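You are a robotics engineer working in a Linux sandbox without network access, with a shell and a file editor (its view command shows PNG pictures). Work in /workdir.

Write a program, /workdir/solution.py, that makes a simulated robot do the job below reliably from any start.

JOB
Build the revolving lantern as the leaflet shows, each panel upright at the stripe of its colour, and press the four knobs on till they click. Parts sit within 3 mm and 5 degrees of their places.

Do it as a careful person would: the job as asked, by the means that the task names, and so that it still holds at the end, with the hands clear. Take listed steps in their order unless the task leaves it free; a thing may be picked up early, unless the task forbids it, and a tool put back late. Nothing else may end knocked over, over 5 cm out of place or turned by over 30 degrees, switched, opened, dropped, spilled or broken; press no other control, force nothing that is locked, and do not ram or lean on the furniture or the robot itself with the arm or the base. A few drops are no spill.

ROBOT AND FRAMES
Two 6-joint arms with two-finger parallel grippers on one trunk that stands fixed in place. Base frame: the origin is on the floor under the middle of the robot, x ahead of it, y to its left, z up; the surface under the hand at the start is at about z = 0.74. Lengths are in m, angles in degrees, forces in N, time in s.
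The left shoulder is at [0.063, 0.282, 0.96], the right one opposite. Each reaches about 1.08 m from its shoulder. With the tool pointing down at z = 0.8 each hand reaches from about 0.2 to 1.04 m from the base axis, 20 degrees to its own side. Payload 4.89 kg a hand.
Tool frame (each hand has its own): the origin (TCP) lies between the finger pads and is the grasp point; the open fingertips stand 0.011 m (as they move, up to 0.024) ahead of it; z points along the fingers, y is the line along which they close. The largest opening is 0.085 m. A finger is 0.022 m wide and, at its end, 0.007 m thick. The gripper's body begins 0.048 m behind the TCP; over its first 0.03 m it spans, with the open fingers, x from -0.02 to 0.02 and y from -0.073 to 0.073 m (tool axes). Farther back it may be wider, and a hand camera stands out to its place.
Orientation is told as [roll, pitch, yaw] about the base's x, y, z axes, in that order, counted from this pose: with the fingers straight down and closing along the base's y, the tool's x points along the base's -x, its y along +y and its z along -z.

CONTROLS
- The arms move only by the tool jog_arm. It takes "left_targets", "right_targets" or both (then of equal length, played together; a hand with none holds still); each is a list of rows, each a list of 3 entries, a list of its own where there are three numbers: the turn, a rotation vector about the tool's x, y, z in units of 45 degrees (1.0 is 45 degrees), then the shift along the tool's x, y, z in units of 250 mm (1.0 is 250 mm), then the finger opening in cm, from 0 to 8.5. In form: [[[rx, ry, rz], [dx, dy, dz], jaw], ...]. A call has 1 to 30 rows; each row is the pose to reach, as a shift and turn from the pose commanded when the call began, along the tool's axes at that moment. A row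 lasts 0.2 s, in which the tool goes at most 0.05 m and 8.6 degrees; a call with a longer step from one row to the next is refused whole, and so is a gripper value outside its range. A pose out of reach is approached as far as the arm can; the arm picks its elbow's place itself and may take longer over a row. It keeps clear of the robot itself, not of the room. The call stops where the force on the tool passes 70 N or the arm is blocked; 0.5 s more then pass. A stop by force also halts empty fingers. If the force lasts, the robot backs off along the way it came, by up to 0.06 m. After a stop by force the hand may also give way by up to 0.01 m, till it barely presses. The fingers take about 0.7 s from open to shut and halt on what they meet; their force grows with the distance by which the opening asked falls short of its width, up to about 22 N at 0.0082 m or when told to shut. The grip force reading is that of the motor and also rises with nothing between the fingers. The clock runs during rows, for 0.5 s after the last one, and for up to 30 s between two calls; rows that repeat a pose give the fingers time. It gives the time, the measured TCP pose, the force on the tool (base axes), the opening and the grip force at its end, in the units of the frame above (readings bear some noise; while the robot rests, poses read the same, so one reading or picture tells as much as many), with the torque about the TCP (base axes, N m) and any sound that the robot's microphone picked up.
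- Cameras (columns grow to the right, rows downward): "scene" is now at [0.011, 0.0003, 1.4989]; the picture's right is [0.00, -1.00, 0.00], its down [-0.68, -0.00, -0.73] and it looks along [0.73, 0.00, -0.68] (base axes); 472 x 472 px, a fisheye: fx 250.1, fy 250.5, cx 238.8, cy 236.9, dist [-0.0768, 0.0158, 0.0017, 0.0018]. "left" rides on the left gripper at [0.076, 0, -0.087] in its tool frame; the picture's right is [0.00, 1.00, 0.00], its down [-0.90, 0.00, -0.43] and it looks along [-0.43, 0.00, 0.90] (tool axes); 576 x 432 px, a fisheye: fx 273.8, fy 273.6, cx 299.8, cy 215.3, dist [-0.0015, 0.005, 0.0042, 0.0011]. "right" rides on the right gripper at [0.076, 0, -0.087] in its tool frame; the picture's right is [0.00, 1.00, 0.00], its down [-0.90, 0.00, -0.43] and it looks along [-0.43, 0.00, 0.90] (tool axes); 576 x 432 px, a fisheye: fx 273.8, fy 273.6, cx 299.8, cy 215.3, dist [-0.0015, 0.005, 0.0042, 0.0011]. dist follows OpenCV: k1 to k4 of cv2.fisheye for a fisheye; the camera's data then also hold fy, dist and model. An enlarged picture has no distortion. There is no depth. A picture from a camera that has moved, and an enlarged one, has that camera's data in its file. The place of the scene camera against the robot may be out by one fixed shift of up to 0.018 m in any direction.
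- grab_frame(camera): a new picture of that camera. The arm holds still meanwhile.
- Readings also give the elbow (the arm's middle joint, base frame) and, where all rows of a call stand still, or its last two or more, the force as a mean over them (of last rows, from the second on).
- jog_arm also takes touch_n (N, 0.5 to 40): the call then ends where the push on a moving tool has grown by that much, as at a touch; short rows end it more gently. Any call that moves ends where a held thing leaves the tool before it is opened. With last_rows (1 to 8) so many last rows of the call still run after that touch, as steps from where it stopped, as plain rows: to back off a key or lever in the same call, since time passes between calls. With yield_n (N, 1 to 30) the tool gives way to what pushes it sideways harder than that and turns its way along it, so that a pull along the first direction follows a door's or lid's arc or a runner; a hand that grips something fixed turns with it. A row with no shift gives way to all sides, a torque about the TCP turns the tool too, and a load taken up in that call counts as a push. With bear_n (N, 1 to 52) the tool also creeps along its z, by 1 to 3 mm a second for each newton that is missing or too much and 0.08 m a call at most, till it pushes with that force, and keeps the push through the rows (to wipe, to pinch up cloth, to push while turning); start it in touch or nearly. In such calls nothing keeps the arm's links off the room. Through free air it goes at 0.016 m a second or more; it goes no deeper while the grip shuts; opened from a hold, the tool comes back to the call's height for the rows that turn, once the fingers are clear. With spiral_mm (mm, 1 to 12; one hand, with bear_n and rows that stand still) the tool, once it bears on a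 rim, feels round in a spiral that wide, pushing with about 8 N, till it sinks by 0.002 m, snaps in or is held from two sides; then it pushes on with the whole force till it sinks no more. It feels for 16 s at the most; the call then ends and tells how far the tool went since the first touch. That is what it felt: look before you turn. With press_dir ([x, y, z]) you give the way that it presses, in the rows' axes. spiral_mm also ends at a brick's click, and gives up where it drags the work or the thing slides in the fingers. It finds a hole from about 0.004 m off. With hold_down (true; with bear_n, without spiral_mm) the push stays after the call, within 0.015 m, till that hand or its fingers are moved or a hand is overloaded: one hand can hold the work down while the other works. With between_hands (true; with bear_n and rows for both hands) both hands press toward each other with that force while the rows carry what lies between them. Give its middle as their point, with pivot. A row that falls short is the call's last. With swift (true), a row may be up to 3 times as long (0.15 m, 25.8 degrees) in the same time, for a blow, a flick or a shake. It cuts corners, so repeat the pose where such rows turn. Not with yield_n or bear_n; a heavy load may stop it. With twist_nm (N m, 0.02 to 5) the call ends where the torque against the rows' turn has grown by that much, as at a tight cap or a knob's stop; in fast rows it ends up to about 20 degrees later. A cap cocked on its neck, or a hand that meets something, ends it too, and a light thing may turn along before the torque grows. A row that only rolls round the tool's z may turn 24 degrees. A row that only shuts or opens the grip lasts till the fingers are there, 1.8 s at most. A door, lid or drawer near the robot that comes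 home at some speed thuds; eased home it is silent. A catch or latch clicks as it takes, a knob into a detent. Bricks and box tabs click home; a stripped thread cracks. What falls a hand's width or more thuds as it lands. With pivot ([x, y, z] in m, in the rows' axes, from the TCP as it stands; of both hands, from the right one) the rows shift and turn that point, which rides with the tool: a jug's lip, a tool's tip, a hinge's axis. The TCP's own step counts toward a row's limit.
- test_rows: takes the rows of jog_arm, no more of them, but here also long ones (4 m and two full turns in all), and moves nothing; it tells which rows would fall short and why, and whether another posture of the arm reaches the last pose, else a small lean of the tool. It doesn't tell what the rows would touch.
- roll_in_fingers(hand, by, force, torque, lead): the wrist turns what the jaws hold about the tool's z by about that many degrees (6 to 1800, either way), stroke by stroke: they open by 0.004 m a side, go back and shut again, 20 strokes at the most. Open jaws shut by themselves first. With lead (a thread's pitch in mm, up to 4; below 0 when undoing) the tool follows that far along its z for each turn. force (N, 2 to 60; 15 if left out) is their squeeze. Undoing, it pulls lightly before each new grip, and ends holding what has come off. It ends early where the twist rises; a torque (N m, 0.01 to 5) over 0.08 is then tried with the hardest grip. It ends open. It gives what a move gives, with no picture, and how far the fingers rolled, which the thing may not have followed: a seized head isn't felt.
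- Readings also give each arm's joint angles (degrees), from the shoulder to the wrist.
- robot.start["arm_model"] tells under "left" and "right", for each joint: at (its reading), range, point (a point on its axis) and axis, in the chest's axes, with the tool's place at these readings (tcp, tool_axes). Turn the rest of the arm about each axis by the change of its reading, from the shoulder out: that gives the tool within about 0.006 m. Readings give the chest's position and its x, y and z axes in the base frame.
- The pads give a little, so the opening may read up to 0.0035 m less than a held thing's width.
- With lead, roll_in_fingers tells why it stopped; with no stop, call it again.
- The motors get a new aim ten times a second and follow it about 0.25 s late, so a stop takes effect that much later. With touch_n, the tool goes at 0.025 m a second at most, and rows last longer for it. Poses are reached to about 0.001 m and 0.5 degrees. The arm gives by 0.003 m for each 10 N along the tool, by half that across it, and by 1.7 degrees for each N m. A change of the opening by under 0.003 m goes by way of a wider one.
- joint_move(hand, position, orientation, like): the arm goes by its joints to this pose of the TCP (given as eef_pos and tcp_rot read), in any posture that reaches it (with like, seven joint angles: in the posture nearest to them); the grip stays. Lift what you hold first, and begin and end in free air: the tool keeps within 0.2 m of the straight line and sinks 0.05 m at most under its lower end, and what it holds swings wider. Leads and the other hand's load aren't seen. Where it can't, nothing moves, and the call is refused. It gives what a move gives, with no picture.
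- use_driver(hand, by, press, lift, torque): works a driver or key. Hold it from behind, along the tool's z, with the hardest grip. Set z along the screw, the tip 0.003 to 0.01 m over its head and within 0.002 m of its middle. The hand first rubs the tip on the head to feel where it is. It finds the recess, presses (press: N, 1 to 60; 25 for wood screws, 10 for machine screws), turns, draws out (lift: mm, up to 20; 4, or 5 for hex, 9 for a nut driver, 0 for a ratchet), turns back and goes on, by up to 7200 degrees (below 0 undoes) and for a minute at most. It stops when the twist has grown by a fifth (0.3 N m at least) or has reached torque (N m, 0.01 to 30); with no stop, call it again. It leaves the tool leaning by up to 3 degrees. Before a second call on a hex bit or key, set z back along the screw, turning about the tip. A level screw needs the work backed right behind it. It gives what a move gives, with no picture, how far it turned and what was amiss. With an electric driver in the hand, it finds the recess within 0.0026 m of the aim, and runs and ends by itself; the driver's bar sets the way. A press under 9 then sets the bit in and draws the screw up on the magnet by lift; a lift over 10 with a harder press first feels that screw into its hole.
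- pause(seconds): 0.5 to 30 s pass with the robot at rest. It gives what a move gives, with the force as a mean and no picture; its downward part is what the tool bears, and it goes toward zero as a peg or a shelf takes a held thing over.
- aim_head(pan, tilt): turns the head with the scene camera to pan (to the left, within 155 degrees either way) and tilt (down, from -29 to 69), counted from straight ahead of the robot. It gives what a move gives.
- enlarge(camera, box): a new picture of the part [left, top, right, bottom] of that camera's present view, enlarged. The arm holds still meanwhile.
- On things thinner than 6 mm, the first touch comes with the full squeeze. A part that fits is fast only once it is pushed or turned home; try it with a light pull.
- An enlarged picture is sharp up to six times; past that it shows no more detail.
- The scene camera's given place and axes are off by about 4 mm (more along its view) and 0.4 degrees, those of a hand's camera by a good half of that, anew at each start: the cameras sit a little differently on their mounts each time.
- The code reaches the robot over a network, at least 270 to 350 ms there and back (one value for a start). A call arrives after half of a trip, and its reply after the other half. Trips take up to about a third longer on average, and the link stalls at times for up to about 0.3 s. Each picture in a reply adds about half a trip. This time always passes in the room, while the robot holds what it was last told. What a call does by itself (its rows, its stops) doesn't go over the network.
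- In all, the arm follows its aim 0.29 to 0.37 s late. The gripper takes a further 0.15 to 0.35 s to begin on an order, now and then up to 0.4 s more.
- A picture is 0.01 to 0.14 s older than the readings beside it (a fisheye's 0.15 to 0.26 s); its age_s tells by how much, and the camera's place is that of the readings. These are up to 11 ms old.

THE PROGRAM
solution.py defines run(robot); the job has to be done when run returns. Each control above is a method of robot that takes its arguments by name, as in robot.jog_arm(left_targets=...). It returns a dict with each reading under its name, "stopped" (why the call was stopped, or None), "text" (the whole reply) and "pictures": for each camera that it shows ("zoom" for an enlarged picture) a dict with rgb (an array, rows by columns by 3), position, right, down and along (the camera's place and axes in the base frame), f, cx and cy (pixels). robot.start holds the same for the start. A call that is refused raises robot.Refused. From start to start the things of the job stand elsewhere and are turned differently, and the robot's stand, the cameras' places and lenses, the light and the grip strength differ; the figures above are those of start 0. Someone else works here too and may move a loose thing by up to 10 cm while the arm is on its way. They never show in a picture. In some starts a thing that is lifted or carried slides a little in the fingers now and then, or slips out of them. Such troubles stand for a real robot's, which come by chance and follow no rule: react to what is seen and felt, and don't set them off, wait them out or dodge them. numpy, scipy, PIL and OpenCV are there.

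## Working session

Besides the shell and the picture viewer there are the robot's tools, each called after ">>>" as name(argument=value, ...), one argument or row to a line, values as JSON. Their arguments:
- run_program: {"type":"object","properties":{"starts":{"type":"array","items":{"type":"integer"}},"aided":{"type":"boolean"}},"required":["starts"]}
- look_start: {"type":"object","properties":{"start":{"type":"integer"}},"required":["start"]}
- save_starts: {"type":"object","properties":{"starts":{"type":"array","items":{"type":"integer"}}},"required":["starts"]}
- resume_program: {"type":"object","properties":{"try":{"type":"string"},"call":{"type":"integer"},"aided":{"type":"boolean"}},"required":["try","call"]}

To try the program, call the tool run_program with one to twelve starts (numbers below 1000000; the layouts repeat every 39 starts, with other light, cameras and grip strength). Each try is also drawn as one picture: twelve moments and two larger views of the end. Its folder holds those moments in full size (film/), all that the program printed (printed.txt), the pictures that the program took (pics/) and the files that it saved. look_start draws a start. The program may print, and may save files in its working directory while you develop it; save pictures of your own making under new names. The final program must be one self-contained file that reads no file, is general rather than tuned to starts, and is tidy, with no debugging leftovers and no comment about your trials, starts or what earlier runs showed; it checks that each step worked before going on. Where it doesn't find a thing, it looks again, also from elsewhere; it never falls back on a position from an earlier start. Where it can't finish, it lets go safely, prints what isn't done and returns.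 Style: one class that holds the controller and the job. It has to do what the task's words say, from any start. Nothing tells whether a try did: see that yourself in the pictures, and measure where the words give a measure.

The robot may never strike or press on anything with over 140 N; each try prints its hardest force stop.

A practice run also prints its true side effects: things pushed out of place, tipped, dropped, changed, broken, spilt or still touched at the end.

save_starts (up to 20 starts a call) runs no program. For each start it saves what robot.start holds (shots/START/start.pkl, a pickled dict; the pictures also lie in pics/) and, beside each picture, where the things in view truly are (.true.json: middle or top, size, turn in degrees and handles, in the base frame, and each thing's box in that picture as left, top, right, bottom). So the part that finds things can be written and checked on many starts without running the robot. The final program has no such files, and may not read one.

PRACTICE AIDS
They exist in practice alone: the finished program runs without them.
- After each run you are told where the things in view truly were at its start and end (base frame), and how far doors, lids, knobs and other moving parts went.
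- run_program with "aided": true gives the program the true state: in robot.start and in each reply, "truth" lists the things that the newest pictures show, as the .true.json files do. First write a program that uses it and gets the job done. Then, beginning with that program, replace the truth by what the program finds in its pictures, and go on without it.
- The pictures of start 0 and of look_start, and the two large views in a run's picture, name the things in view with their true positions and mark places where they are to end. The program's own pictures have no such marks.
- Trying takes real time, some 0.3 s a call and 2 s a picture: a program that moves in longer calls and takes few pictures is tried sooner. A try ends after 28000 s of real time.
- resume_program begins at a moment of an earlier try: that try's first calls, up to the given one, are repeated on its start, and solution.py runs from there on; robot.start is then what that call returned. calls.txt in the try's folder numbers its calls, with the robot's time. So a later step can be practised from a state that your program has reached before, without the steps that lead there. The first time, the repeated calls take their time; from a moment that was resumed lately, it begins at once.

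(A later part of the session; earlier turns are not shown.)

```bash
cd /workdir && sed -n 300,460p src/e_builder.py
```

```text
            for x, y in spots:
                self.travel(hand, tool_at((x, SIDE[hand] * y, self.table + 0.4), 0, -8))
                self.open_wide(hand)
                shots += self.look([hand])
                shots[-1].hands += self.solids(self.contents("hand"))
                add_colours(shots[-1], self.table)
        return shots

    def search(self, name, shots):
        """Looks for a thing all over the table, first by its colours and then by its edges."""
        kind, last = self.things[name].kind, self.things[name].pose
        others = self.solids(other for other, thing in self.things.items()
                             if name not in (other, thing.holder))
        found = []
        for score, pose in search_table(SHAPES[kind], shots, self.table, 7 if kind == "knob" else 3):
            if score < 0.3 or distance(pose[None, :3, 3] + 0.005 * Z, others)[0] < 0.003:
                continue
            for yaw in (0, 90) if kind == "rack" else (0,):
                self.relocate(name, pose @ pose_at(yaw=wrap(yaw_of(pose) + yaw, 180) - yaw_of(pose))
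                              if yaw else pose)
                fit = self.fit(name, shots)
                self.relocate(name, fit.pose)
                matches = [fit.match] + [self.fit(part, shots).match for part in self.contents(name)]
                if fit.match > GOOD_MATCH and clearance(self.outline([name]), others) > -0.003:
                    found.append((score * np.mean(matches), fit.pose))
        merit, pose = max(found, key=lambda entry: entry[0], default=(0, last))
        self.relocate(name, pose if merit > 0.4 else last)
        return merit > 0.4

    def survey(self):
        """Finds all things that stand on the table or in a holder; gives those that it cannot."""
        for spots in OVERVIEW_SPOTS:
            shots = self.overviews(spots)
            loose = [name for name, thing in self.things.items() if thing.holder is None]
            missing = [name for name in loose if not self.confirm(name, shots)]
            for name in missing:
                self.relocate(name, pose_at())
            missing = [name for name in missing if not self.search(name, shots)]
            missing += [name for holder in ("post block", "rack") for name in self.contents(holder)
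                        if not self.confirm(name, shots)]
            if "rack" not in missing:
                self.read_colours(shots)
            if not missing:
                break
        return missing

    def read_colours(self, shots):
        """Tells the panels in the rack apart by the colour along their upper edges."""
        names = [name for name in self.contents("rack") if self.things[name].colour is None]
        edge = np.array(list(product((0,), range(-55, 56, 10), (126, 128, 130)))) * MM
        shown = [{colour: sum(sample(shot.open * shot.colours[colour], project(
            shot, carry(self.things[name].pose, edge))).sum() for shot in shots)
                  for colour in STRIPES} for name in names]
        best = max(permutations(STRIPES, len(names)),
                   key=lambda colours: sum(seen[c] for seen, c in zip(shown, colours)))
        for name, colour in zip(names, best):
            self.things[name].colour = colour

    def floor_views(self, hand):
        """Tool poses from which a camera sees the floor in many ways, for its calibration."""
        middle = carry(self.things["floor"].pose, FLOOR_TOP * MM * Z)
        bearing = np.degrees(np.arctan2(*(middle - self.shoulder[hand])[1::-1]))
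        body, obstacles = self.body(WIDE_OPEN), self.obstacles()
        side = SIDE[hand]
        for swing, lean, spin, right, down, least in CALIBRATION_VIEWS:
            axes = tool_at((0, 0, 0), bearing - side * swing, -lean) @ pose_at(yaw=side * spin)
            ray = unit(np.array([*np.tan(np.radians([side * right, down])), 1]))
            for length in np.arange(least, 0.5, 0.02):
                pose = shifted(axes, middle - carry(axes @ CAMERA_MOUNT, length * ray))
                if self.room(hand, pose, body, obstacles) > 0.015:
                    yield pose
                    break

    def calibrate(self):
        """Finds the floor, and on its stripes how each hand's camera sits on its mount."""
        for spots in OVERVIEW_SPOTS:
            score, floor = search_table(SHAPES["floor"], self.overviews(spots[1:]), self.table, 1)[0]
            if score < 0.4:
                continue
            self.relocate("floor", floor)
            views = []
            for hand in HANDS[::-1]:
                self.park(OTHER[hand])
                for pose in self.floor_views(hand):
                    self.travel(hand, pose)
                    views.append((hand, *self.look([hand], self.outline(["floor"]))))
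            floor, errors, misfit = solve_mounts(floor, views)
            if misfit < 0.001:
                self.mount_error, self.table = errors, floor[2, 3]
                self.relocate("floor", floor)
                return
        raise RuntimeError("the lantern's floor was not found")

    # ---------------------------------------------------------------------------------- planning

    def stances(self, hand, kit, pose, rise):
        """The grips in which a hand reaches a thing at a pose, and can lift it and draw back."""
        crossing = max(0, -SIDE[hand] * pose[1, 3] - 0.05) / 0.15
        for grip in kit.grips:
            tool = pose @ grip.pose
            poses = (tool, shifted(tool, rise * Z), backed(tool, STAND_OFF))
            arms = [self.posture(hand, poses[1])]
            arms += [self.posture(hand, other) for other in poses[::2]] if arms[0] else []
            if all(arms) and min(arm.reach_left for arm in arms) > 0.008:
                stretch = max(0, 1 - min(arm.reach_left for arm in arms) / 0.04)
                turn = max(abs(arm.turn) for arm in arms)
                if turn < 164:
                    yield Record(hand=hand, grip=grip, poses=poses, tightness=None,
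                                 effort=(grip.tilt / 35) ** 2 + 2 * stretch ** 2
                                 + 0.4 * (turn / 180) ** 2 + 0.5 * crossing ** 2)

    def offers(self, names, place, kit=None):
        """The ways within reach to bring one of the parts to a place, the easiest first.

        With a kit of its own, the thing is slid along the table instead of being carried.
        """
        kind, slid = self.things[names[0]].kind, kit is not None
        kit, period = (kit, 360) if slid else (HANDLING[kind], SHAPES[kind].period or 1)
        offers = []
        for hand in HANDS:
            puts = {}
            for put in self.stances(hand, kit, self.seat(place), 0 if slid else place.entry + HOVER):
                puts.setdefault((put.grip.style, put.grip.yaw % period), []).append(put)
            for name in names if puts else ():
                thing = self.things[name]
                for take in self.stances(hand, kit, thing.pose, 0 if slid else thing.sunk + 0.012):
                    take.poses = take.poses[::2]
                    offers += [Record(effort=take.effort + put.effort, name=name, take=take, put=put)
                               for put in puts.get((take.grip.style, take.grip.yaw % period), ())]
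        return sorted(offers, key=lambda offer: offer.effort)

    def tightness(self, stance, body, obstacles):
        if stance.tightness is None:
            room = min(self.room(stance.hand, pose, body, obstacles) for pose in stance.poses)
            stance.tightness = 6 * max(0, 1 - room / 0.014) ** 2 if room > 0.0015 else np.inf
        return stance.tightness

    def plan(self, names, place, kit=None):
        """The offer that is easiest, counting how close it comes to things."""
        offers = self.offers(names, place, kit)
        along = [other for other in self.things if kit and self.base(other) == self.base(names[0])]
        kit = kit or HANDLING[self.things[names[0]].kind]
        wide, narrow = self.body(kit.opening), self.body(kit.width + RELEASE)
        at_start, at_end = self.obstacles(), self.obstacles(along + names)
        best, least = None, np.inf
        for offer in offers:
            if offer.effort >= least:
                break
            cost = offer.effort + self.tightness(offer.take, wide, at_start)
            if cost < least:
                cost += self.tightness(offer.put, narrow, at_end)
            if cost < least:
                best, least = offer, cost
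        if best is None:
            raise RuntimeError(f"no hand can bring {names[0]} to where it belongs")
        return Record(name=best.name, hand=best.take.hand, kit=kit, grip=best.take.grip.pose,
                      turn=pose_at(yaw=best.put.grip.yaw - best.take.grip.yaw), cost=least)

    def base(self, name):
        """The thing on the table in which a thing stands, or else the thing itself."""
        return self.things[name].holder or name
```

```bash
cd /workdir && cat src/c_vision.py src/d_parts.py
```

```text
# --------------------------------------------------------------------------------------- vision
# A shot is an undistorted picture with its camera's pose, and the solids that may hide things.

def project(shot, points):
    local = (points - shot.pose[:3, 3]) @ shot.pose[:3, :3]
    return shot.centre + shot.focal * local[..., :2] / np.maximum(local[..., 2:], 0.01)


def sample(image, pixels):
    """An image's values at an array of (column, row); zero outside it."""
    flat = pixels.reshape(len(pixels), -1, 2).astype(np.float32)
    return cv2.remap(image, flat, None, cv2.INTER_LINEAR).reshape(pixels.shape[:-1] + image.shape[2:])


def in_view(shot, pixels, border=5):
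    return ((pixels > border) & (pixels < np.array(shot.size) - border)).all(-1)


def colour_maps(image, table):
    """How well each pixel shows each colour, given the colour in which the table appears."""
    balanced = cv2.GaussianBlur(image, (0, 0), 0.7) / np.float32(table)
    hue, saturation, value = cv2.split(cv2.cvtColor(balanced, cv2.COLOR_RGB2HSV))

    def ramp(values, low, high):
        return np.clip((values - low) / (high - low), 0, 1)

    def tint(middle, width, least):
        return (ramp(abs(wrap(hue - middle)), width + 4, width - 2) * ramp(value, 0.08, 0.16)
                * ramp(saturation, least - 0.1, least + 0.05))

    maps = {"red": tint(358, 14, 0.3), "wood": tint(26, 8, 0.45), "yellow": tint(46, 8, 0.5),
            "green": tint(135, 30, 0.35), "blue": tint(220, 20, 0.35),
            "table": ramp(saturation, 0.22, 0.12) * ramp(value, 0.4, 0.6)}
    maps["paint"] = np.max([maps[colour] for colour in STRIPES], axis=0)
    maps["other"] = 1 - maps["yellow"]
    nearby = cv2.blur(balanced * maps["table"][..., None], (45, 45))
    contrast = balanced * cv2.blur(maps["table"], (45, 45))[..., None] / (nearby + 1e-4)
    warm = ramp(contrast[..., 0] - contrast[..., 2], 0.03, 0.07)
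    maps["wax"] = (np.maximum(warm, ramp(contrast.mean(2), 1.05, 1.11))
                   * ramp(saturation, 0.33, 0.25) * ramp(value, 0.5, 0.65))
    maps["bare"] = maps["table"] * (1 - maps["wax"])
    return maps


def search_table(form, shots, height, count):
    """The best few places on the table for a shape by its colours, as (score, pose)."""
    cell = 0.003
    xs, ys = np.arange(0.45, 1.25, cell), np.arange(-0.85, 0.85, cell)
    grid = np.stack(np.meshgrid(xs, ys, [height], indexing="ij"), -1)[:, :, 0]
    layers = {}
    for z, colour in {probe[2:] for probe in form.probes}:
        total, views = np.zeros(grid.shape[:2], np.float32), 0.3
        for shot in shots:
            pixels = project(shot, grid + z * MM * Z)
            seen = sample(shot.open, pixels)
            total, views = total + seen * sample(shot.colours[colour], pixels), views + seen
        layers[z, colour] = np.pad(total / np.maximum(views - 0.3, 0.5), 50)
    colours = [probe[3] for probe in form.probes]
    best, best_yaw = np.zeros(grid.shape[:2]), np.zeros(grid.shape[:2])
    for yaw in np.arange(0, form.period or 1, 4):
        sums = dict.fromkeys(colours, 0)
        for x, y, z, colour in form.probes:
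            row, column = 50 + np.rint(carry(pose_at(yaw=yaw), (x, y, 0))[:2] * MM / cell).astype(int)
            sums[colour] = sums[colour] + layers[z, colour][row:row + len(xs), column:column + len(ys)]
        score = np.prod([sums[c] / colours.count(c) for c in sums], axis=0) ** (1 / len(sums))
        best_yaw[score > best] = yaw
        best = np.maximum(best, score)
    best = cv2.GaussianBlur(best, (0, 0), 0.8)
    found = []
    for _ in range(count):
        peak = np.unravel_index(best.argmax(), best.shape)
        found.append((best[peak], pose_at(grid[peak], wrap(best_yaw[peak], form.period or 360))))
        best[np.linalg.norm(grid - grid[peak], axis=-1) < form.skeleton[:, :2].max() + 0.008] = 0
    return found


def visible_edges(form, pose, shot):
    """The edge points of a shape that a shot should show, with whether each is a bold edge."""
    eye = carry(inverse(pose), shot.pose[:3, 3])
    rows = np.array([*form.edges, *(row for p in form.profiles for row in flanks(p, eye))])
    points, first, second, sort = rows[:, :3], rows[:, 6:9], rows[:, 9:12], rows[:, 12]
    toward = unit(eye - points)
    facing = ((first * toward).sum(1) > 0).astype(int) + ((second * toward).sum(1) > 0)
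    keep = (facing == 1) | ((facing == 2) & (sort != SMOOTH))
    keep &= ~hidden(points + 0.0004 * (first + second), eye, form.solids)
    keep &= in_view(shot, project(shot, carry(pose, points)))
    keep &= abs((rows[:, 3:6] * toward).sum(1)) < 0.985
    keep[keep] = ~hidden(carry(pose, points[keep]), shot.pose[:3, 3], shot.blockers, 0.0005)
    return rows[keep], ((facing == 1) | (sort >= MARK))[keep]


def edge_pixels(shot, pose, rows):
    """Where edge points fall in a shot, and the edges' normals there."""
    pixels = project(shot, carry(pose, rows[:, :3]))
    along = unit(project(shot, carry(pose, rows[:, :3] + 1e-4 * rows[:, 3:6])) - pixels)
    return pixels, np.stack([along[:, 1], -along[:, 0]], 1)


def edge_motion(shot, pose, rows, pivot):
    """How many pixels edge points move across their edges for each nudge about the pivot."""
    pixels, normals = edge_pixels(shot, pose, rows)
    moves = pivot @ nudge(1e-5 * np.eye(6)) @ inverse(pivot) @ pose
    return np.stack([((project(shot, carry(move, rows[:, :3])) - pixels) * normals).sum(1)
                     for move in moves], 1) / 1e-5


def find_edges(shot, pose, rows, reach):
    """For each edge point the way to the likeliest edge across it, in pixels, and its weight."""
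    pixels, normals = edge_pixels(shot, pose, rows)
    steps = np.arange(-reach - 1, reach + 1.01, 0.5)
    places = pixels[:, None] + steps[:, None] * normals[:, None]
    by_column, by_row = sample(shot.slopes[0], places), sample(shot.slopes[1], places)
    across = by_column * normals[:, None, :1] + by_row * normals[:, None, 1:]
    along = by_row * normals[:, None, :1] - by_column * normals[:, None, 1:]
    strength = np.linalg.norm(across, axis=2)
    white = rows[:, 12] == WHITE_LINE
    strength[white] = np.maximum(across[white].sum(2), 0)
    middle, before, after = strength[:, 1:-1], strength[:, :-2], strength[:, 2:]
    is_peak = (middle >= before) & (middle > after)
    is_peak &= middle > 2 * np.linalg.norm(along[:, 1:-1], axis=2)
    merit = is_peak * np.sqrt(middle) * np.exp(-0.5 * (steps[1:-1] / reach) ** 2)
    pick = np.arange(len(rows)), merit.argmax(1)
    middle, before, after = middle[pick], before[pick], after[pick]
    offset = steps[1:-1][pick[1]] + 0.25 * (before - after) / (before - 2 * middle + after - 1e-6)
    weight = is_peak[pick] * np.clip((middle - 1.2) / 3, 0, 1)
    return np.where(weight > 0, offset, 0), weight


def search_edges(form, pose, shots, spread, pivot):
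    """Poses within twice the spread at which the shape's bold edges fall best on the pictures'."""
    views = []
    for shot in shots:
        rows, bold = visible_edges(form, pose, shot)
        if bold.sum() > 5:
            views.append((shot, rows[bold][::bold.sum() // 120 + 1]))
    if not views:
        return []
    motion = np.concatenate([edge_motion(shot, pose, rows, pivot) for shot, rows in views])
    speed = np.sqrt((motion ** 2).mean(0)) * 1.4 + 1e-6
    step = 1.5
    while np.prod(2 * np.rint(2 * spread * speed / step) + 1) > 5000:
        step *= 1.3
    ticks = [np.arange(-n, n + 1) * step for n in np.rint(2 * spread * speed / step)]
    trials = np.array(list(product(*ticks))) / speed
    while True:
        moves = pivot @ nudge(trials) @ inverse(pivot) @ pose
        score = 0
        for shot, rows in views:
            normals = edge_pixels(shot, pose, rows)[1]
            doubled = np.stack([normals[:, 0] ** 2 - normals[:, 1] ** 2, 2 * normals.prod(1)], 1)
            points = rows[:, :3] @ moves[:, :3, :3].transpose(0, 2, 1) + moves[:, None, :3, 3]
            field = cv2.GaussianBlur(shot.field, (0, 0), 0.5 * step)
            score = score + (sample(field, project(shot, points)) * doubled).sum((1, 2))
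        score = score * np.exp(-0.015 * ((trials / (spread + 1e-9)) ** 2).sum(1))
        chosen = []
        for k in np.argsort(-score)[:400]:
            if all(abs((trials[k] - trials[j]) * speed).max() > 1.5 * step for j in chosen):
                chosen.append(k)
                if len(chosen) == 6:
                    break
        if step < 2.5:
            return list(moves[chosen[:3]])
        step /= 2
        ticks = [(-step, 0, step) if wide else (0,) for wide in 2 * spread * speed > step]
        trials = (trials[chosen, None] + np.array(list(product(*ticks))) / speed).reshape(-1, 6)


def refine_edges(form, pose, guess, shots, spread, pivot):
    """Pulls a shape's edges onto the pictures'; gives the pose and the share of edges that fit."""
    free = spread > 0
    for reach in (4, 3, 2, 2, 1.5):
        motions, offsets, weights, counted = [], [], [], []
        for shot in shots:
            rows, bold = visible_edges(form, pose, shot)
            if bold.sum() > 5:
                offset, weight = find_edges(shot, pose, rows, reach)
                motions.append(edge_motion(shot, pose, rows, pivot)[:, free])
                offsets.append(offset)
                weights.append(weight * np.where(bold, 1, 0.3 * (reach < 3)))
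                counted.append(bold)
        if not motions:
            return Record(pose=pose, match=0.0)
        motion, offset, weight, bold = map(np.concatenate, (motions, offsets, weights, counted))
        moved = inverse(pivot) @ pose @ inverse(guess) @ pivot
        moved = np.r_[moved[:3, 3], Rotation.from_matrix(moved[:3, :3]).as_rotvec()][free]
        step = np.zeros(6)
        for _ in range(5):
            trust = 0.5 * weight / (1 + ((offset - motion @ step[free]) / (0.35 * reach)) ** 2)
            step[free] = np.linalg.solve(
                motion.T @ (motion * trust[:, None]) + np.diag(spread[free] ** -2.0),
                motion.T @ (offset * trust) - moved / spread[free] ** 2)
        pose = pivot @ nudge(step) @ inverse(pivot) @ pose
    return Record(pose=pose, match=np.minimum(3 * weight[bold], 1).sum() / max(bold.sum(), 25))


def fit_shape(form, guess, shots, spread, pivot=None):
    """A shape's pose in the shots near a guess, and the share of its edges that were found.

    The spread is the guess's doubt along and about the axes of the pivot, in mm and degrees.
    """
    pivot = guess if pivot is None else pivot
    spread = np.r_[np.array(spread[:3]) * MM, np.radians(spread[3:])]
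    starts = [guess] + search_edges(form, guess, shots, spread, pivot)
    return max((refine_edges(form, start, guess, shots, spread, pivot) for start in starts),
               key=lambda fit: fit.match)


def make_shot(picture, tool, mount_error, hands):
    """A shot from an enlarged picture, with the images that the edge searches work on."""
    given = pose_at(picture["position"])
    axes = np.array([picture["right"], picture["down"], picture["along"]]).T
    given[:3, :3] = Rotation.from_matrix(axes).as_matrix()
    image = np.asarray(picture["rgb"], np.float32)
    smooth = cv2.GaussianBlur(image, (0, 0), 0.9)
    slopes = [cv2.Scharr(smooth, -1, *order) / 32 for order in ((1, 0), (0, 1))]
    xx, yy, xy = [(slopes[a] * slopes[b]).sum(2) for a, b in ((0, 0), (1, 1), (0, 1))]
    return Record(pose=tool @ mount_error @ inverse(tool) @ given, tool=tool, focal=picture["f"],
                  centre=np.array([picture["cx"], picture["cy"]]), size=image.shape[1::-1],
                  image=image, slopes=slopes, hands=hands, blockers=hands,
                  field=np.dstack([xx - yy, 2 * xy]) / (xx + yy + 16)[..., None])


def add_colours(shot, height):
    """Gives a shot of the table its colour maps, and a map of where no hand is in the way."""
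    pixels = np.stack(np.meshgrid(*[np.arange(0, n, 4) + 1.5 for n in shot.size]), -1)
    rays = np.dstack([(pixels - shot.centre) / shot.focal, np.ones(pixels.shape[:2])])
    rays = rays @ shot.pose[:3, :3].T
    eye = shot.pose[:3, 3]
    ground = eye + rays * (height - eye[2]) / np.minimum(rays[..., 2:], -0.05)
    free = ~hidden(ground.reshape(-1, 3), eye, shot.hands, 0.002).reshape(pixels.shape[:2])
    shot.open = cv2.resize(free.astype(np.float32), shot.size)
    small = shot.image[1::4, 1::4]
    pale = free & (small.min(2) > 0.72 * small.max(2)) & (small.max(2) > 70)
    shot.colours = colour_maps(shot.image, np.median(small[pale], axis=0) if pale.any() else 200)


def solve_mounts(floor, views):
    """The floor's pose and each camera's error on its mount, from (hand, shot) views of the floor.

    Each view may be a little out of its given place; also gives by how much they mostly are.
    """
    marks = []
    for hand, shot in views:
        pose = fit_shape(SHAPES["floor"], floor, [shot], (4, 4, 4, 0.3, 0.3, 1.5)).pose
        rows = visible_edges(SHAPES["floor"], pose, shot)[0]
        rows = rows[rows[:, 12] == WHITE_LINE]
        pixels, normals = edge_pixels(shot, pose, rows)
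        offset, weight = find_edges(shot, pose, rows, 1.5)
        marks.append((rows[:, :3], pixels + offset[:, None] * normals,
                      normals * ((weight > 0.5) & (abs(offset) < 0.8))[:, None]))
    doubt = np.r_[0.01, 0.01, 0.0005, 0.01, ([0.003] * 3 + [0.004] * 3) * 2, [0.0003] * 3 * len(views)]

    def unpack(scaled):
        values = scaled * doubt
        errors = CAMERA_MOUNT @ nudge(values[4:16].reshape(2, 6)) @ inverse(CAMERA_MOUNT)
        return (floor @ nudge([*values[:3], 0, 0, values[3]]), dict(zip(HANDS, errors)),
                values[16:].reshape(-1, 3))

    def misfits(scaled):
        pose, errors, shifts = unpack(scaled)
        parts = [scaled]
        for (hand, shot), (points, pixels, normals), shift in zip(views, marks, shifts):
            seen = shot.tool @ inverse(shot.tool @ errors[hand]) @ shifted(pose, shift)
            parts.append(((project(shot, carry(seen, points)) - pixels) * normals).sum(1))
        return np.concatenate(parts)

    pose, errors, shifts = unpack(least_squares(misfits, np.zeros(len(doubt))).x)
    return pose, errors, np.percentile(abs(shifts).max(1), 80)


# ------------------------------------------------------------------------------------- handling

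TILTS = (0, -10, 10, -18, 18, -25, 25, -30, 30, -35, 35, -42, 42, -50, 50)
ANY_YAW, QUARTERS = range(0, 360, 20), range(0, 360, 90)
STAND_OFF, HOVER, RELEASE = 0.075, 0.022, 0.008
LINK_RADIUS, TALLEST = 0.055, 0.197
SMALL = ("knob", "candle")
ATTEMPTS = 5

# Where the tool stands (x, y) for wide shots of the table, in a first round and in later ones.
OVERVIEW_SPOTS = (((0.76, 0.46), (0.74, 0.12)), ((0.7, 0.6), (0.8, 0.28), (0.64, 0.06)),
                  ((0.84, 0.5), (0.62, 0.32), (0.78, 0.04)))
# The tool's bearing, lean and spin, how far right and down the floor is in the picture, the range.
CALIBRATION_VIEWS = ((16, 35, 0, 0, 8, 0.44), (0, 12, 0, 0, -18, 0.26), (0, 20, 50, -20, 0, 0.26),
                     (0, 25, 115, 0, 12, 0.26), (0, 20, -50, 20, 5, 0.26),
                     (0, 25, -115, 0, -12, 0.26), (-25, 25, 0, 0, 5, 0.42))


def handling(width, low, depth, yaws, spots=((0, 0),), margin=10, push=4, tilts=TILTS):
    """How a thing is held; lengths in millimetres.

    The fingers reach down to the height low, and the spot lies the depth behind their tips. They
    come with the margin to either side, and put the thing in with the push at most.
    """
    grips = []
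    for yaw, tilt, (along, across) in product(yaws, tilts, spots):
        sine = np.sin(np.radians(tilt))
        tips = tool_at(np.array([along - depth * sine, across, low + 11 * abs(sine)]) * MM, 0, tilt)
        grips.append(Record(pose=pose_at(yaw=yaw) @ backed(tips, fingertip(width * MM)),
                            yaw=yaw, tilt=tilt, style=(tilt, along, across)))
    return Record(grips=grips, width=width * MM, opening=(width + 2 * margin) * MM, push=push)


HANDLING = {
    "candle": handling(24, 22, 8, ANY_YAW, push=6),
    "drum": handling(14, 73, 8, ANY_YAW, push=6),
    "post": handling(18, 116, 17, QUARTERS, margin=7, push=10),
    "panel": handling(4, 100, 15, (90, 270), ((0, 0), (-15, 0), (15, 0)), margin=7, push=6),
    "frame": handling(28, 2, 0, QUARTERS, ((0, -CORNER), (0, CORNER))),
    "knob": handling(19, 3, 8, ANY_YAW, push=8),
}
# The floor is drawn by its spindle and the rack by a panel; open fingers shove them back.
DRAWING = {"floor": handling(3.2, FLOOR_TOP + 4, 10, ANY_YAW),
           "rack": HANDLING["panel"]}
SHOVE_GAP = 12
SHOVING = {name: handling(60, 8, 0, (0,), ((-half - 11 - SHOVE_GAP, 0),), 0, tilts=(-18, -25, -35))
           for name, half in (("floor", 90), ("rack", 85))}


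def place_in(holder, seat, entry=0.0, kind=None, **details):
    """A seat in a holder's frame, or on the table; a part meets it at the entry above the seat."""
    return Record(holder=holder, seat=seat, entry=entry, kind=kind,
                  play=0.002 if holder else 0.005, **details)


def lantern_place(title, kind, spot, height, entry, yaw=0, colour=None):
    return place_in("floor", pose_at(np.array([*spot, height]) * MM, yaw), entry * MM,
                    title=title, kind=kind, colour=colour)


CORNER_NAMES = ("red-yellow", "yellow-green", "green-blue", "blue-red")
FRAME_SEAT = FLOOR_TOP - TENON + POST_TOP
POST_PLACES = [lantern_place(f"{name} post", "post", CORNERS[k], FLOOR_TOP - TENON, TENON, 90 * k)
               for k, name in enumerate(CORNER_NAMES)]
PANEL_PLACES = [lantern_place(f"{colour} panel", "panel", quarter_turned([(CORNER, 0)], k)[0],
                              FLOOR_TOP, POST_TOP - TENON, 90 * k, colour)
                for k, colour in enumerate(STRIPES)]
KNOB_PLACES = [lantern_place(f"{name} knob", "knob", CORNERS[k], FRAME_SEAT + 10.5, 9)
               for k, name in enumerate(CORNER_NAMES)]
LEAFLET_STEPS = [lantern_place("candle", "candle", CANDLE_HOLE, FLOOR_TOP - 20, 20),
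                 lantern_place("drum", "drum", (0, 0), 61, 77),
                 *[POST_PLACES[k] for k in (2, 1, 3, 0)],
                 *[PANEL_PLACES[k] for k in (1, 0, 3, 2)],
                 lantern_place("frame", "frame", (0, 0), FRAME_SEAT, 20),
                 *[KNOB_PLACES[k] for k in (1, 2, 0, 3)]]
FARTHEST_PLACES = (PANEL_PLACES[0], POST_PLACES[2], PANEL_PLACES[3])

# How far a thing's pose is in doubt (mm along and degrees about its axes) where it stands, when
# it is looked at again, and in the hand (the tool's axes).
STANDING = {"post": (2, 2, 0, 0.5, 0.5, 3), "panel": (1, 2, 0, 0, 2, 1),
            "candle": (4, 4, 0, 0, 0, 0), "drum": (4, 4, 0, 0, 0, 0), "knob": (4, 4, 0, 0, 0, 0),
            "floor": (3, 3, 0, 0, 0, 1.5), "frame": (4, 4, 0, 0, 0, 2),
            "rack": (4, 4, 0, 0, 0, 2), "post block": (4, 4, 0, 0, 0, 2)}
SEATED = (1, 1, 2, 1.5, 1.5, 2)
DRAGGED = (5, 5, 0, 0, 0, 5)
IN_HAND = (4, 0.4, 4, 0.5, 4, 0.5)
SLID = (8, 0.4, 8, 0.5, 12, 0.5)
GOOD_MATCH = 0.5

# Sideways tries, in millimetres, for a part that lands on the rim of its place.
PECKS = [(0, 0)] * 3 + around(0.7, 4) + around(1.4, 7)
```

```bash
cd /workdir && cat mk.py dev.py ed.py sm.py ctx.sh off.py xall.py x1.py fake.py; ls; ls runs | tail -30
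```

```text
# usage: mk.py            -> final solution.py
#        mk.py exp.py [state.pkl] -> dev build
import sys,glob,base64,zlib
src=''.join(open(f).read() for f in sorted(glob.glob('src/*.py')))
if len(sys.argv)>1:
    r=None
    if len(sys.argv)>2: r=(int(sys.argv[2][-8:-4]),base64.b64encode(zlib.compress(open(sys.argv[2],'rb').read())).decode())
    src+=open('dev.py').read()+f'RESUME = {r!r}\n'+open(sys.argv[1]).read()
    if r: print('resume at call',r[0])
compile(src,'solution.py','exec'); open('solution.py','w').write(src); print(len(src.split('\n')),'lines')


# ================================================================ dev harness
import pickle, base64, time as _t, traceback, zlib
np.set_printoptions(precision=4, suppress=True, linewidth=170)
_log = open('log.txt', 'w')
_print = print
def log(*a): _print(*a, file=_log, flush=True)
def print(*a): _print(*a); log('PRINT', *a)
class Proxy:
    def __init__(s, robot, n=0): s.r, s.n, s.start, s.Refused, s.time = robot, n, robot.start, robot.Refused, 0
    def __getattr__(s, name):
        def call(**kw):
            r = getattr(s.r, name)(**kw); s.n += 1; s.time = r.get('time', s.time)
            if name == 'jog_arm':
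                h = 'left' if 'left_targets' in kw else 'right'
                o = {k: v for k, v in kw.items() if not k.endswith('targets')}
                extra = {k: v for k, v in r.items() if not k.startswith(('left', 'right', 'chest', 'head', 'time', 'text', 'pictures', 'stopped'))}
                log(f"   j{s.n} t{s.time} {h[0]} n{len(kw[h+'_targets'])} {o or ''} p{r[h+'_eef_pos']} r{r[h+'_tcp_rot']} F{r[h+'_ft_force']} T{r[h+'_wrist_torque']} g{r[h+'_finger_gap']}", extra or '', 'STOP ' + r['stopped'][:110] if r['stopped'] else '')
                notes = [l for l in r['text'].split('\n') if not l.startswith(('left', 'right', 'chest', 'head', 'time', 'stopped in'))]
                if notes: log('   NOTE', notes)
            return r
        return call
def overlay(shot, form, pose):
    im = np.ascontiguousarray(shot.image[:, :, ::-1].astype(np.uint8))
    rows, bold = visible_edges(form, pose, shot)
    if len(rows):
        px, _ = edge_pixels(shot, pose, rows); off, w = find_edges(shot, pose, rows, 1.5)
        for p, b, ww in zip(px, bold, w):
            cv2.circle(im, tuple((p * 16).astype(int).tolist()), 16, ((0, 255, 0) if b else (255, 255, 0)) if ww > .15 else ((255, 0, 255) if b else (255, 0, 0)), -1, cv2.LINE_AA, 4)
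    return im
def vec(p): return np.r_[p[:3, 3] * 1000, Rotation.from_matrix(p[:3, :3]).as_rotvec(degrees=True)].round(2).tolist()
class Dev(LanternBuilder):
    def state(s): return {k: v for k, v in s.__dict__.items() if k != 'robot'}
    def dump(s, tag):
        st = s.state(); st['readings'] = {k: v for k, v in st['readings'].items() if k != 'pictures'}
        st['lens'] = {h: dict(s.lens[h], rgb=np.zeros((432, 576, 0))) for h in HANDS}
        pickle.dump(st, open(f'{tag}_{s.robot.n:04d}.pkl', 'wb'))
    def look(s, hands, points=None):
        shots = super().look(hands, points)
        for k, (h, sh) in enumerate(zip(hands, shots)): sh.n = s.robot.n - len(hands) + 1 + k; sh.hand = h
        s.dump('look'); return shots
    def fit(s, name, shots, spread=None, pivot=None):
        t = _t.process_time(); f = super().fit(name, shots, spread, pivot); th = s.things[name]; pv = th.pose if pivot is None else pivot
        log(f"  fit {name} @{shots[0].n} m{f.match:.2f} d{vec(inverse(pv) @ f.pose @ inverse(th.pose) @ pv)} at{f.pose[:3,3]} {_t.process_time()-t:.1f}s")
        if len(shots) <= 2 and (len(shots) == 2 or name != "floor"): cv2.imwrite(f"fit_{shots[0].n:04d}_{name.replace(' ', '')}.jpg", np.hstack([overlay(sh, SHAPES[th.kind], f.pose) for sh in shots]), [1, 88])
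        return f
    def best_shift(s, name, effort):
        t = _t.process_time(); r = super().best_shift(name, effort); log(' SHIFT', name, r, f'{_t.process_time()-t:.1f}s'); return r
    def survey(s):
        r = super().survey(); log(' SURVEY missing', r); return r
    def plan(s, names, seat=None, kit=None):
        t = _t.process_time(); p = super().plan(names, seat, kit)
        log(' plan', names, p and (p.name, p.hand, tool_angles(p.grip).round(), p.grip[:3, 3], round(yaw_of(p.turn)), round(p.cost, 2)), f'{_t.process_time()-t:.1f}s'); return p
    def route(s, hand, goal):
        t = _t.process_time(); r = super().route(hand, goal); log(f'  route {hand} {len(r)-1} legs {_t.process_time()-t:.1f}s'); return r
    def shove_back(s, name):
        s.dump('state'); log(f'== SHOVE {name} call {s.robot.n} t{s.robot.time}'); return super().shove_back(name)
    def draw_nearer(s, name, *a):
        s.dump('state'); log(f'== DRAW {name} call {s.robot.n} t{s.robot.time}'); return super().draw_nearer(name, *a)
    def mount(s, place):
        s.dump('state'); log(f'== MOUNT {place.title} call {s.robot.n} t{s.robot.time}'); return super().mount(place)
    def sits(s, name, place, shots):
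        ok = super().sits(name, place, shots); log(' VERIFY', name, ok, vec(inverse(s.seat(place)) @ s.things[name].pose)); return ok
_solve = solve_mounts
def solve_mounts(floor, views):
    r = _solve(floor, views); log('CALIB', vec(r[0]), {h: vec(inverse(CAMERA_MOUNT) @ e @ CAMERA_MOUNT) for h, e in r[1].items()}, r[2], len(views)); return r
def upgrade(b):
    b.clicked = False
    if not hasattr(b, 'drawn'):
        b.drawn = {}
        for t in b.things.values(): t.sunk = {'rack': .018, 'post block': .019}.get(t.holder, 0)
def run(robot):
    if RESUME:
        b = Dev.__new__(Dev); b.__dict__.update(pickle.loads(zlib.decompress(base64.b64decode(RESUME[1])))); upgrade(b); b.robot = Proxy(robot, RESUME[0])
    else: b = Dev(Proxy(robot))
    try: experiment(b)
    except Exception: log(traceback.format_exc()); print(traceback.format_exc()[-400:])
    b.dump('end')
def sub(f,a,b,n=1):
    s=open(f).read(); assert s.count(a)>=1,(f,a); s=s.replace(a,b) if n==0 else s.replace(a,b,n); open(f,'w').write(s)
def cut(f,a,b,new):
    """replace from a up to (not including) b"""
    s=open(f).read(); i=s.index(a); j=s.index(b,i) if b else len(s); open(f,'w').write(s[:i]+new+s[j:])
A,B,C,D,E='src/a_geom.py','src/b_shapes.py','src/c_vision.py','src/d_parts.py','src/e_builder.py'
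# compact per-mount summary of a run
import sys,re
for run in sys.argv[1:]:
    print('####',run); out=''
    for l in open(f'runs/{run}/log.txt'):
        if l.startswith('=='):
            print(out); w=l.split(); out=' '.join(w[2:-3])[:12]+'@'+w[-2]+':'; mode=w[1]
        elif l.startswith(' plan'):
            m=re.search(r"\('([^']*)', '(\w)\w*', array\(\[(.*?)\]\).*float64\((.*?)\)",l); out+=f" {m[2]}{[int(float(x)) for x in m[3].split(',')][1]} c{m[4]}"
        elif l.startswith('PRINT'): out+=' !!'+l[6:].strip().replace('Setback: ','')
        elif l.startswith(' SURVEY'):
            out+=' SV'+l[16:].strip(); 
        elif l.startswith(' VERIFY'):
            v=eval(l[l.index('['):]); out+=f" V{'' if 'True' in l else 'X'}({v[0]:.1f},{v[1]:.1f},{v[2]:.1f})"
        elif l.startswith('   j'):
            if 'STOP' in l:
                tn=re.search(r"touch_n': (?:np.float64.)?([\d.]+)",l); out+=f" T{tn[1] if tn else '?STOP'}"
            if 'heard' in l: out+=' <'+re.search(r"'heard': '(.*?)'",l)[1]+'>'
        elif l.startswith('  fit') and out and '!!' not in out.split('SV')[-1]:
            m=re.match(r"  fit (.*) @\d+ m([\d.]+) d(\[.*?\])",l); d=eval(m[3])
            if float(m[2])<.62 or max(map(abs,d[:3]))>3 or max(map(abs,d[3:]))>3.5: out+=f" [{m[1]} m{m[2]} {','.join(f'{x:.0f}' for x in d)}]"
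    print(out)
#!/bin/bash
# ctx.sh run pattern before after [nth]
grep -vE "^  route|  fit floor" /workdir/runs/$1/log.txt | sed 's/, /,/g; s/STOP stopped in row \([0-9]*\) ([a-z]* hand): the force on the tool changed.*/TOUCH\1/; s/touch_n/tn/; s/np.float64//g' | grep -m${5:-1} -B$3 -A$4 -E "$2" | cut -c1-${W:-200}
import json,glob,time,sys,pickle,os
exec(''.join(open(f).read() for f in sorted(glob.glob('/workdir/src/*.py'))))
np.set_printoptions(precision=4,suppress=True,linewidth=170)
_d=open('/workdir/dev.py').read(); exec(_d[_d.index('def overlay'):_d.index('class Dev')])
def pic(f):
    d=json.load(open(f.replace('.png','.json'))); d['rgb']=cv2.imread(f)[:,:,::-1].copy(); return d
def builder(f):
    b=LanternBuilder.__new__(LanternBuilder); b.__dict__.update(pickle.load(open(f,'rb'))); return b
def looks(run): return sorted(glob.glob(f'runs/{run}/look_*.pkl'))
def load(run,n):
    """builder and shots of the look that contains call n"""
    f=[f for f in looks(run) if int(f[-8:-4])>=n][0]; b=builder(f); last=int(f[-8:-4])
    calls=[l.split() for l in open(f'runs/{run}/calls.txt')]; en=[int(c[0]) for c in calls if c[-1]=='enlarge']
    zs=sorted(glob.glob(f'runs/{run}/pics/*_zoom.json'),key=lambda z:int(os.path.basename(z).split('_')[0])); en=en[len(en)-len(zs):]
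    shots=[]
    for k in ([last-1,last] if last-1 in en else [last]):
        p=pic(zs[en.index(k)].replace('.json','.png'))
        h=min(HANDS,key=lambda h:np.linalg.norm(b.tool(h)[:3,3]-p['position']))
        sol=placed(b.tool(h),gripper_solids(b.gap(h))[:-3])+placed(b.tool(OTHER[h]),gripper_solids(b.gap(OTHER[h])))
        s=make_shot(p,b.tool(h),b.mount_error[h],sol); s.hand=h; s.n=k; s.picture=p; shots.append(s)
    return b,shots
def tile(ims,cols):
    ims=ims+[ims[0]*0]*(-len(ims)%cols); return np.vstack([np.hstack(ims[i:i+cols]) for i in range(0,len(ims),cols)])
def experiment(b): b.do_job()
def experiment(b):
    place=LEAFLET_STEPS[13]; b.dump('state')
    plan=b.plan([f'knob {k}' for k in range(4)],place); b.pick_up(plan); hand=plan.hand
    b.travel(hand, shifted(b.seat(place) @ plan.turn @ plan.grip, (.01 + HOVER) * Z))
    b.glide(hand, shifted(b.measure(plan, place), .017 * Z))
    seated=b.measure(plan,place); b.glide(hand,shifted(seated,.013*Z)); b.dump('state')
    for k in range(22):
        b.jog(hand,[shifted(b.aim[hand],-.00105*Z)]*3); log('H',round(b.height(plan.name,place)*1e3,1))
        if b.readings[hand+'_ft_force'][2]>30: break
    b.leave(plan,place); b.verify(plan.name,place)
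from off import *
from lay import things as truth
class Fake(LanternBuilder):
    verbose=True
    def jog(s,hand,poses,**o):
        p=poses[-1]; s.aim[hand]=p; s.n+=(len(poses)+29)//30; s.rows+=len(poses)
        if s.posture(hand,p) is None: print('   UNREACHABLE',hand,vec(p))
        s.take_readings({f'{hand}_eef_pos':p[:3,3],f'{hand}_tcp_rot':tool_angles(p)[::-1],f'{hand}_finger_gap':s.jaw[hand] or s.w,f'{hand}_ft_force':[0,0,0],'heard':'snap'}); return False
    def look(s,hands,points=None): s.pics+=len(hands); return []
    def fit(s,name,shots,spread=None,pivot=None): return Record(pose=s.things[name].pose,match=1)
    def lower(s,load,place):
        s.jog(load.hand,[shifted(s.aim[load.hand],-s.height(load.name,place)*Z)]); return True
    def prepare(s): s.fixtures = placed(s.things["floor"].pose, [block((240, 400), 280, (0, 340))])
    def survey(s): return []
    def best_shift(s, name, effort):
        t=time.process_time(); r=super().best_shift(name,effort); print(' SHIFT',name,r,[o for o in s.in_the_way(name,r)],f'{time.process_time()-t:.1f}s'); return r
    def plan(s,names,seat=None,kit=None):
        t=time.process_time(); p=super().plan(names,seat,kit); s.w=p.kit.width
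        if s.verbose or p.cost>5 or kit: print(' plan',getattr(seat,'title',''),(p.name,p.hand,tool_angles(s.things[p.name].pose@p.grip).round().tolist(),round(yaw_of(p.turn)),round(p.cost,2)),f'{time.process_time()-t:.1f}s')
        return p
def make(k):
    st=pickle.load(open(f'shots/{k}/start.pkl','rb'))
    b=Fake(Record(start=st,Refused=ValueError)); b.n=b.pics=b.rows=0
    f=glob.glob(f'runs/018_start{k}/end_*.pkl')
    T=truth(k); kn=0
    for t in T:
        nm={'lantern floor':'floor','post block':'post block','panel rack':'rack','top frame':'frame','picture drum':'drum'}.get(t['name'])
        if 'candle' in t['name']: nm='candle'
        if 'rack' in t['name']: nm='rack'
        if 'floor' in t['name']: nm='floor'
        if 'knob' in t['name'] and kn<4: nm=f'knob {kn}'; kn+=1
        if nm: b.relocate(nm,pose_at((*t['centre'][:2],.74),t['yaw']))
    fl=pickle.load(open('floors.pkl','rb'))[k]; b.relocate('floor',pose_at((.825 if fl[0]<.852 else .875,fl[1],.74)))
    P=[t for t in T if t['name'].endswith('panel')]; b.relocate('rack',pose_at((*np.mean([t['centre'][:2] for t in P],0),.74),wrap(P[0]['yaw']+90,180)))
    P=[t for t in T if t['name'].endswith('post')]; b.relocate('post block',pose_at((*np.mean([t['centre'][:2] for t in P],0),.74),P[0]['yaw']+90))
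    if f:
        o=builder(f[0])
        if all(t.pose[0,3]>.3 for t in o.things.values()):
            for n,t in o.things.items(): b.things[n].pose=shifted(t.pose,(.74-o.table)*Z); b.things[n].colour=t.colour
    if b.things['panel 0'].colour is None:
        for n,c in zip(sorted(b.contents('rack'),key=lambda n:b.things[n].pose[0,3]),('yellow','blue','red','green')): b.things[n].colour=c
    return b
if __name__=='__main__':
  for k in map(int,sys.argv[2:]):
    b=make(k); b.verbose=sys.argv[1]=='v'; print('== start',k,{n:(*t.pose[:2,3].round(3).tolist(),round(yaw_of(t.pose))) for n,t in b.things.items() if not t.holder})
    if any(t.pose[0,3]<.3 for t in b.things.values()): continue
    t=time.process_time()
    try: b.do_job()
    except Exception as e:
        import traceback; print(traceback.format_exc()[-500:])
    print(' calls',b.n,'rows',b.rows,'pics',b.pics,f'{time.process_time()-t:.0f}s',flush=True)
ba0.py
ba1.py
c0.npy
c1.npz
ctx.sh
dev.py
ed.py
exp_survey.py
f1.txt
f2.txt
fake.py
floors.pkl
g1.py
g2.py
lay.py
lg.sh
lib0.py
marks.pkl
mk.py
mont.py
off.py
pics
runs
shots
shp.py
sm.py
solution.py
src
start0
t1.py
t10.py
t11.py
t12.py
t13.py
t14.py
t15.py
t16.py
t17.py
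t2.py
t3.py
t4.py
t5.py
t6.py
t7.py
t8.py
t9.py
v.png
vis0.py
x1.py
x2.py
xall.py
018_start1
018_start11
018_start13
018_start15
018_start16
018_start19
018_start2
018_start3
018_start6
018_start7
018_start8
018_start9
019_start0
020_start0
021_start0
021_start15
021_start19
021_start2
022_start1
022_start10
022_start11
022_start12
022_start13
022_start3
022_start4
022_start5
022_start6
022_start7
022_start8
022_start9
```

```bash
cd /workdir && for s in 3 5 13; do echo "#### $s"; W=260 ./ctx.sh 022_start$s "slipped" 7 8; done
```

```text
#### 3
   j419 t1035.6 r n1  p[0.9887,-0.2197,0.8368] r[0.0,-24.8,49.9] F[0.0,0.5,0.0] T[-0.01,-0.01,-0.01] g0.0486  
   j420 t1037.1 r n3  p[0.9912,-0.2144,0.8228] r[0.0,-24.8,49.9] F[-0.8,-0.6,-0.4] T[-0.02,0.0,-0.04] g0.0486  
   j421 t1041.1 r n15 {'tn': 5} p[1.0065,-0.1961,0.7711] r[0.0,-24.8,49.9] F[-0.8,0.2,0.4] T[-0.01,0.0,0.02] g0.0486  
   j422 t1042.7 r n3 {'tn': 3} p[1.0073,-0.1951,0.7685] r[0.0,-24.8,49.9] F[0.4,0.7,-0.4] T[0.02,0.01,-0.01] g0.0486  
   j423 t1045.1 r n1  p[1.0073,-0.1952,0.7686] r[0.0,-24.9,49.9] F[0.1,-0.1,-0.1] T[0.0,-0.1,-0.01] g0.028  
   j424 t1046.9 r n4 {'tn': 15} p[1.0075,-0.1954,0.7799] r[0.1,-24.8,49.9] F[-0.1,-0.4,-1.1] T[0.05,0.05,0.04] g0.028  
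   j425 t1050.0 r n12  p[0.9344,-0.1939,0.9349] r[0.0,-25.0,31.1] F[1.3,0.4,-0.1] T[0.05,0.03,0.03] g0.0001  STOP stopped in row 10 (right hand): the held thing left the tool; the commanded pose is now the measured one
PRINT Setback: frame slipped out of the fingers.
   j426 t1052.0 r n4  p[0.934,-0.1928,0.9849] r[-0.1,-25.2,31.3] F[-0.1,0.6,-0.2] T[-0.05,-0.01,0.02] g0.0001  
   j427 t1057.8 r n24  p[0.4985,-0.4982,1.1206] r[0.2,-0.4,-0.1] F[0.3,-0.2,0.0] T[-0.01,-0.01,0.03] g0.0001  
   j428 t1061.8 l n14  p[0.7584,0.4597,1.1389] r[-0.1,-7.9,0.0] F[0.1,0.7,0.0] T[0.0,0.02,0.0] g0.085  
   j431 t1068.3 l n16  p[0.7389,0.1202,1.1399] r[0.0,-7.9,0.0] F[0.8,-0.3,-0.8] T[-0.02,-0.01,0.02] g0.085  
   j434 t1075.5 l n20  p[0.4989,0.5006,1.1194] r[-0.2,0.1,0.2] F[1.2,-1.0,-0.2] T[-0.01,-0.01,0.01] g0.085  
   j435 t1079.2 r n13  p[0.7584,-0.4594,1.142] r[0.0,-8.1,-0.2] F[-0.2,-0.5,0.4] T[-0.02,0.02,-0.02] g0.0001  
   j436 t1081.4 r n1  p[0.7585,-0.4594,1.142] r[0.0,-8.1,-0.2] F[0.2,-0.1,-0.2] T[0.01,0.0,0.01] g0.0849  
   j439 t1088.0 r n16  p[0.7391,-0.1196,1.1413] r[0.0,-8.1,-0.2] F[1.4,-0.2,0.5] T[0.04,0.01,-0.03] g0.0849  
#### 5
  fit panel 1 @281 m1.00 d[-0.48,-1.04,-0.0,0.0,0.15,-0.39] at[0.7624 0.194  0.7485] 0.4s
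   j282 t698.6 l n1  p[0.7448,0.1687,0.9478] r[-3.1,-10.4,79.5] F[-0.3,0.2,-0.4] T[0.03,0.0,0.01] g0.0183  
   j283 t700.2 l n3  p[0.747,0.1703,0.9329] r[-3.1,-10.4,79.0] F[0.7,1.0,-0.1] T[0.02,0.02,0.03] g0.0183  
   j284 t704.2 l n15 {'tn': 5} p[0.7514,0.1801,0.8766] r[-3.1,-10.4,79.0] F[-0.7,0.0,-0.3] T[-0.01,0.02,0.01] g0.0183  
   j285 t705.8 l n3 {'tn': 3} p[0.7514,0.1801,0.8735] r[-3.1,-10.4,79.0] F[0.1,1.1,-0.2] T[0.0,0.01,0.02] g0.0183  
   j286 t707.3 l n1  p[0.7523,0.18,0.8737] r[-3.4,-10.4,79.2] F[2.7,0.4,-0.2] T[-0.02,-0.17,0.02] g0.004  
   j287 t709.9 l n8 {'tn': 15} p[0.7502,0.1806,0.9036] r[-3.1,-10.4,79.0] F[0.0,-0.2,0.3] T[0.04,-0.02,-0.02] g0.0  
PRINT Setback: panel 1 slipped out of the fingers.
   j288 t711.2 r n15  p[0.5292,-0.2129,1.0705] r[-0.2,-35.0,41.9] F[0.5,0.6,0.5] T[0.0,0.02,0.02] g0.0855  STOP stopped in row 1 (left hand): the held thing left the tool; the commanded pose is now the measured one
PRINT Setback: the right arm was stopped: stopped in row 1 (left hand): the held thing left the tool; the commanded pose is now the measured one.
   j289 t715.3 r n15  p[0.5003,-0.5001,1.121] r[0.1,-0.3,0.0] F[0.3,0.1,0.0] T[0.05,0.0,0.0] g0.0855  
   j290 t719.4 l n11  p[0.7838,0.1798,1.1052] r[-3.0,-10.3,77.9] F[0.2,0.4,-1.1] T[0.0,0.01,0.05] g0.0  
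   j291 t724.3 l n20  p[0.7612,0.4599,1.1412] r[0.1,-7.9,-0.1] F[-0.4,-0.6,-1.3] T[0.02,0.0,0.01] g0.0  
   j292 t726.5 l n1  p[0.7612,0.4597,1.1413] r[0.1,-7.9,-0.1] F[0.6,0.3,0.4] T[0.02,0.03,0.03] g0.0852  
   j295 t733.1 l n16  p[0.7404,0.1202,1.1397] r[0.3,-7.9,-0.1] F[0.5,0.3,-0.3] T[-0.01,0.01,0.03] g0.0852  
   j298 t740.5 l n20  p[0.5012,0.4997,1.1214] r[0.5,0.0,-0.1] F[0.6,0.2,-0.9] T[-0.02,-0.03,0.0] g0.0852  
#### 13
   j359 t863.3 l n1  p[0.6967,0.2645,0.948] r[3.1,-10.2,-77.2] F[0.5,0.2,0.0] T[-0.02,-0.04,0.04] g0.0177  
   j360 t864.9 l n3  p[0.6983,0.2635,0.9331] r[3.7,-9.8,-77.3] F[-0.2,-0.6,0.0] T[0.01,0.0,0.0] g0.0177  
   j361 t868.8 l n15 {'tn': 5} p[0.7048,0.2537,0.8776] r[3.7,-9.8,-77.3] F[0.4,0.2,-0.2] T[0.0,0.0,-0.02] g0.0177  
   j362 t870.6 l n4 {'tn': 3} p[0.7048,0.2548,0.8745] r[3.7,-9.8,-77.3] F[-0.3,-0.5,-0.2] T[0.0,0.0,-0.01] g0.0177  
   j363 t872.4 l n1  p[0.7048,0.2548,0.8745] r[3.7,-9.8,-77.3] F[-0.4,0.6,-0.2] T[-0.01,-0.01,-0.01] g0.004  
   j364 t874.9 l n8 {'tn': 15} p[0.7019,0.2534,0.9034] r[3.7,-9.8,-77.3] F[-0.2,0.5,0.1] T[0.01,-0.02,-0.01] g0.004  
   j365 t877.6 l n10  p[0.7048,0.2559,1.0571] r[3.7,-9.8,-77.2] F[0.5,0.3,-0.1] T[-0.01,0.03,-0.01] g0.0002  STOP stopped in row 9 (left hand): the held thing left the tool; the commanded pose is now the measured one
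PRINT Setback: panel 0 slipped out of the fingers.
   j366 t882.0 r n16  p[0.5003,-0.4998,1.1216] r[-0.1,-0.2,0.1] F[0.1,-0.3,-0.3] T[0.02,0.01,0.02] g0.0851  
   j367 t885.1 l n4  p[0.665,0.2558,1.0584] r[3.7,-9.8,-77.3] F[0.5,-0.4,-0.4] T[-0.01,-0.01,0.0] g0.0002  
   j368 t889.9 l n19  p[0.7182,0.3291,1.1435] r[0.1,-8.5,-3.0] F[-0.7,-0.4,-0.3] T[-0.03,0.01,0.02] g0.0002  
   j369 t892.5 l n8  p[0.7587,0.4593,1.1411] r[-0.2,-8.3,-0.1] F[0.9,0.5,-0.3] T[-0.01,0.01,0.01] g0.0002  
   j370 t894.4 l n1  p[0.7586,0.4595,1.1411] r[-0.2,-8.3,-0.1] F[-0.9,0.0,-0.1] T[0.0,-0.03,-0.02] g0.085  
   j373 t900.9 l n16  p[0.7401,0.1208,1.1414] r[0.0,-8.2,0.0] F[0.2,-0.6,-0.9] T[0.01,-0.01,0.0] g0.085  
   j376 t908.2 l n20  p[0.4992,0.4987,1.1209] r[-0.2,-0.3,-0.2] F[-0.2,0.1,0.3] T[0.0,0.01,0.02] g0.085  
   j377 t911.9 r n13  p[0.761,-0.4604,1.1409] r[0.1,-7.9,0.0] F[-0.4,-0.5,-0.7] T[0.02,0.0,0.01] g0.0851  
```

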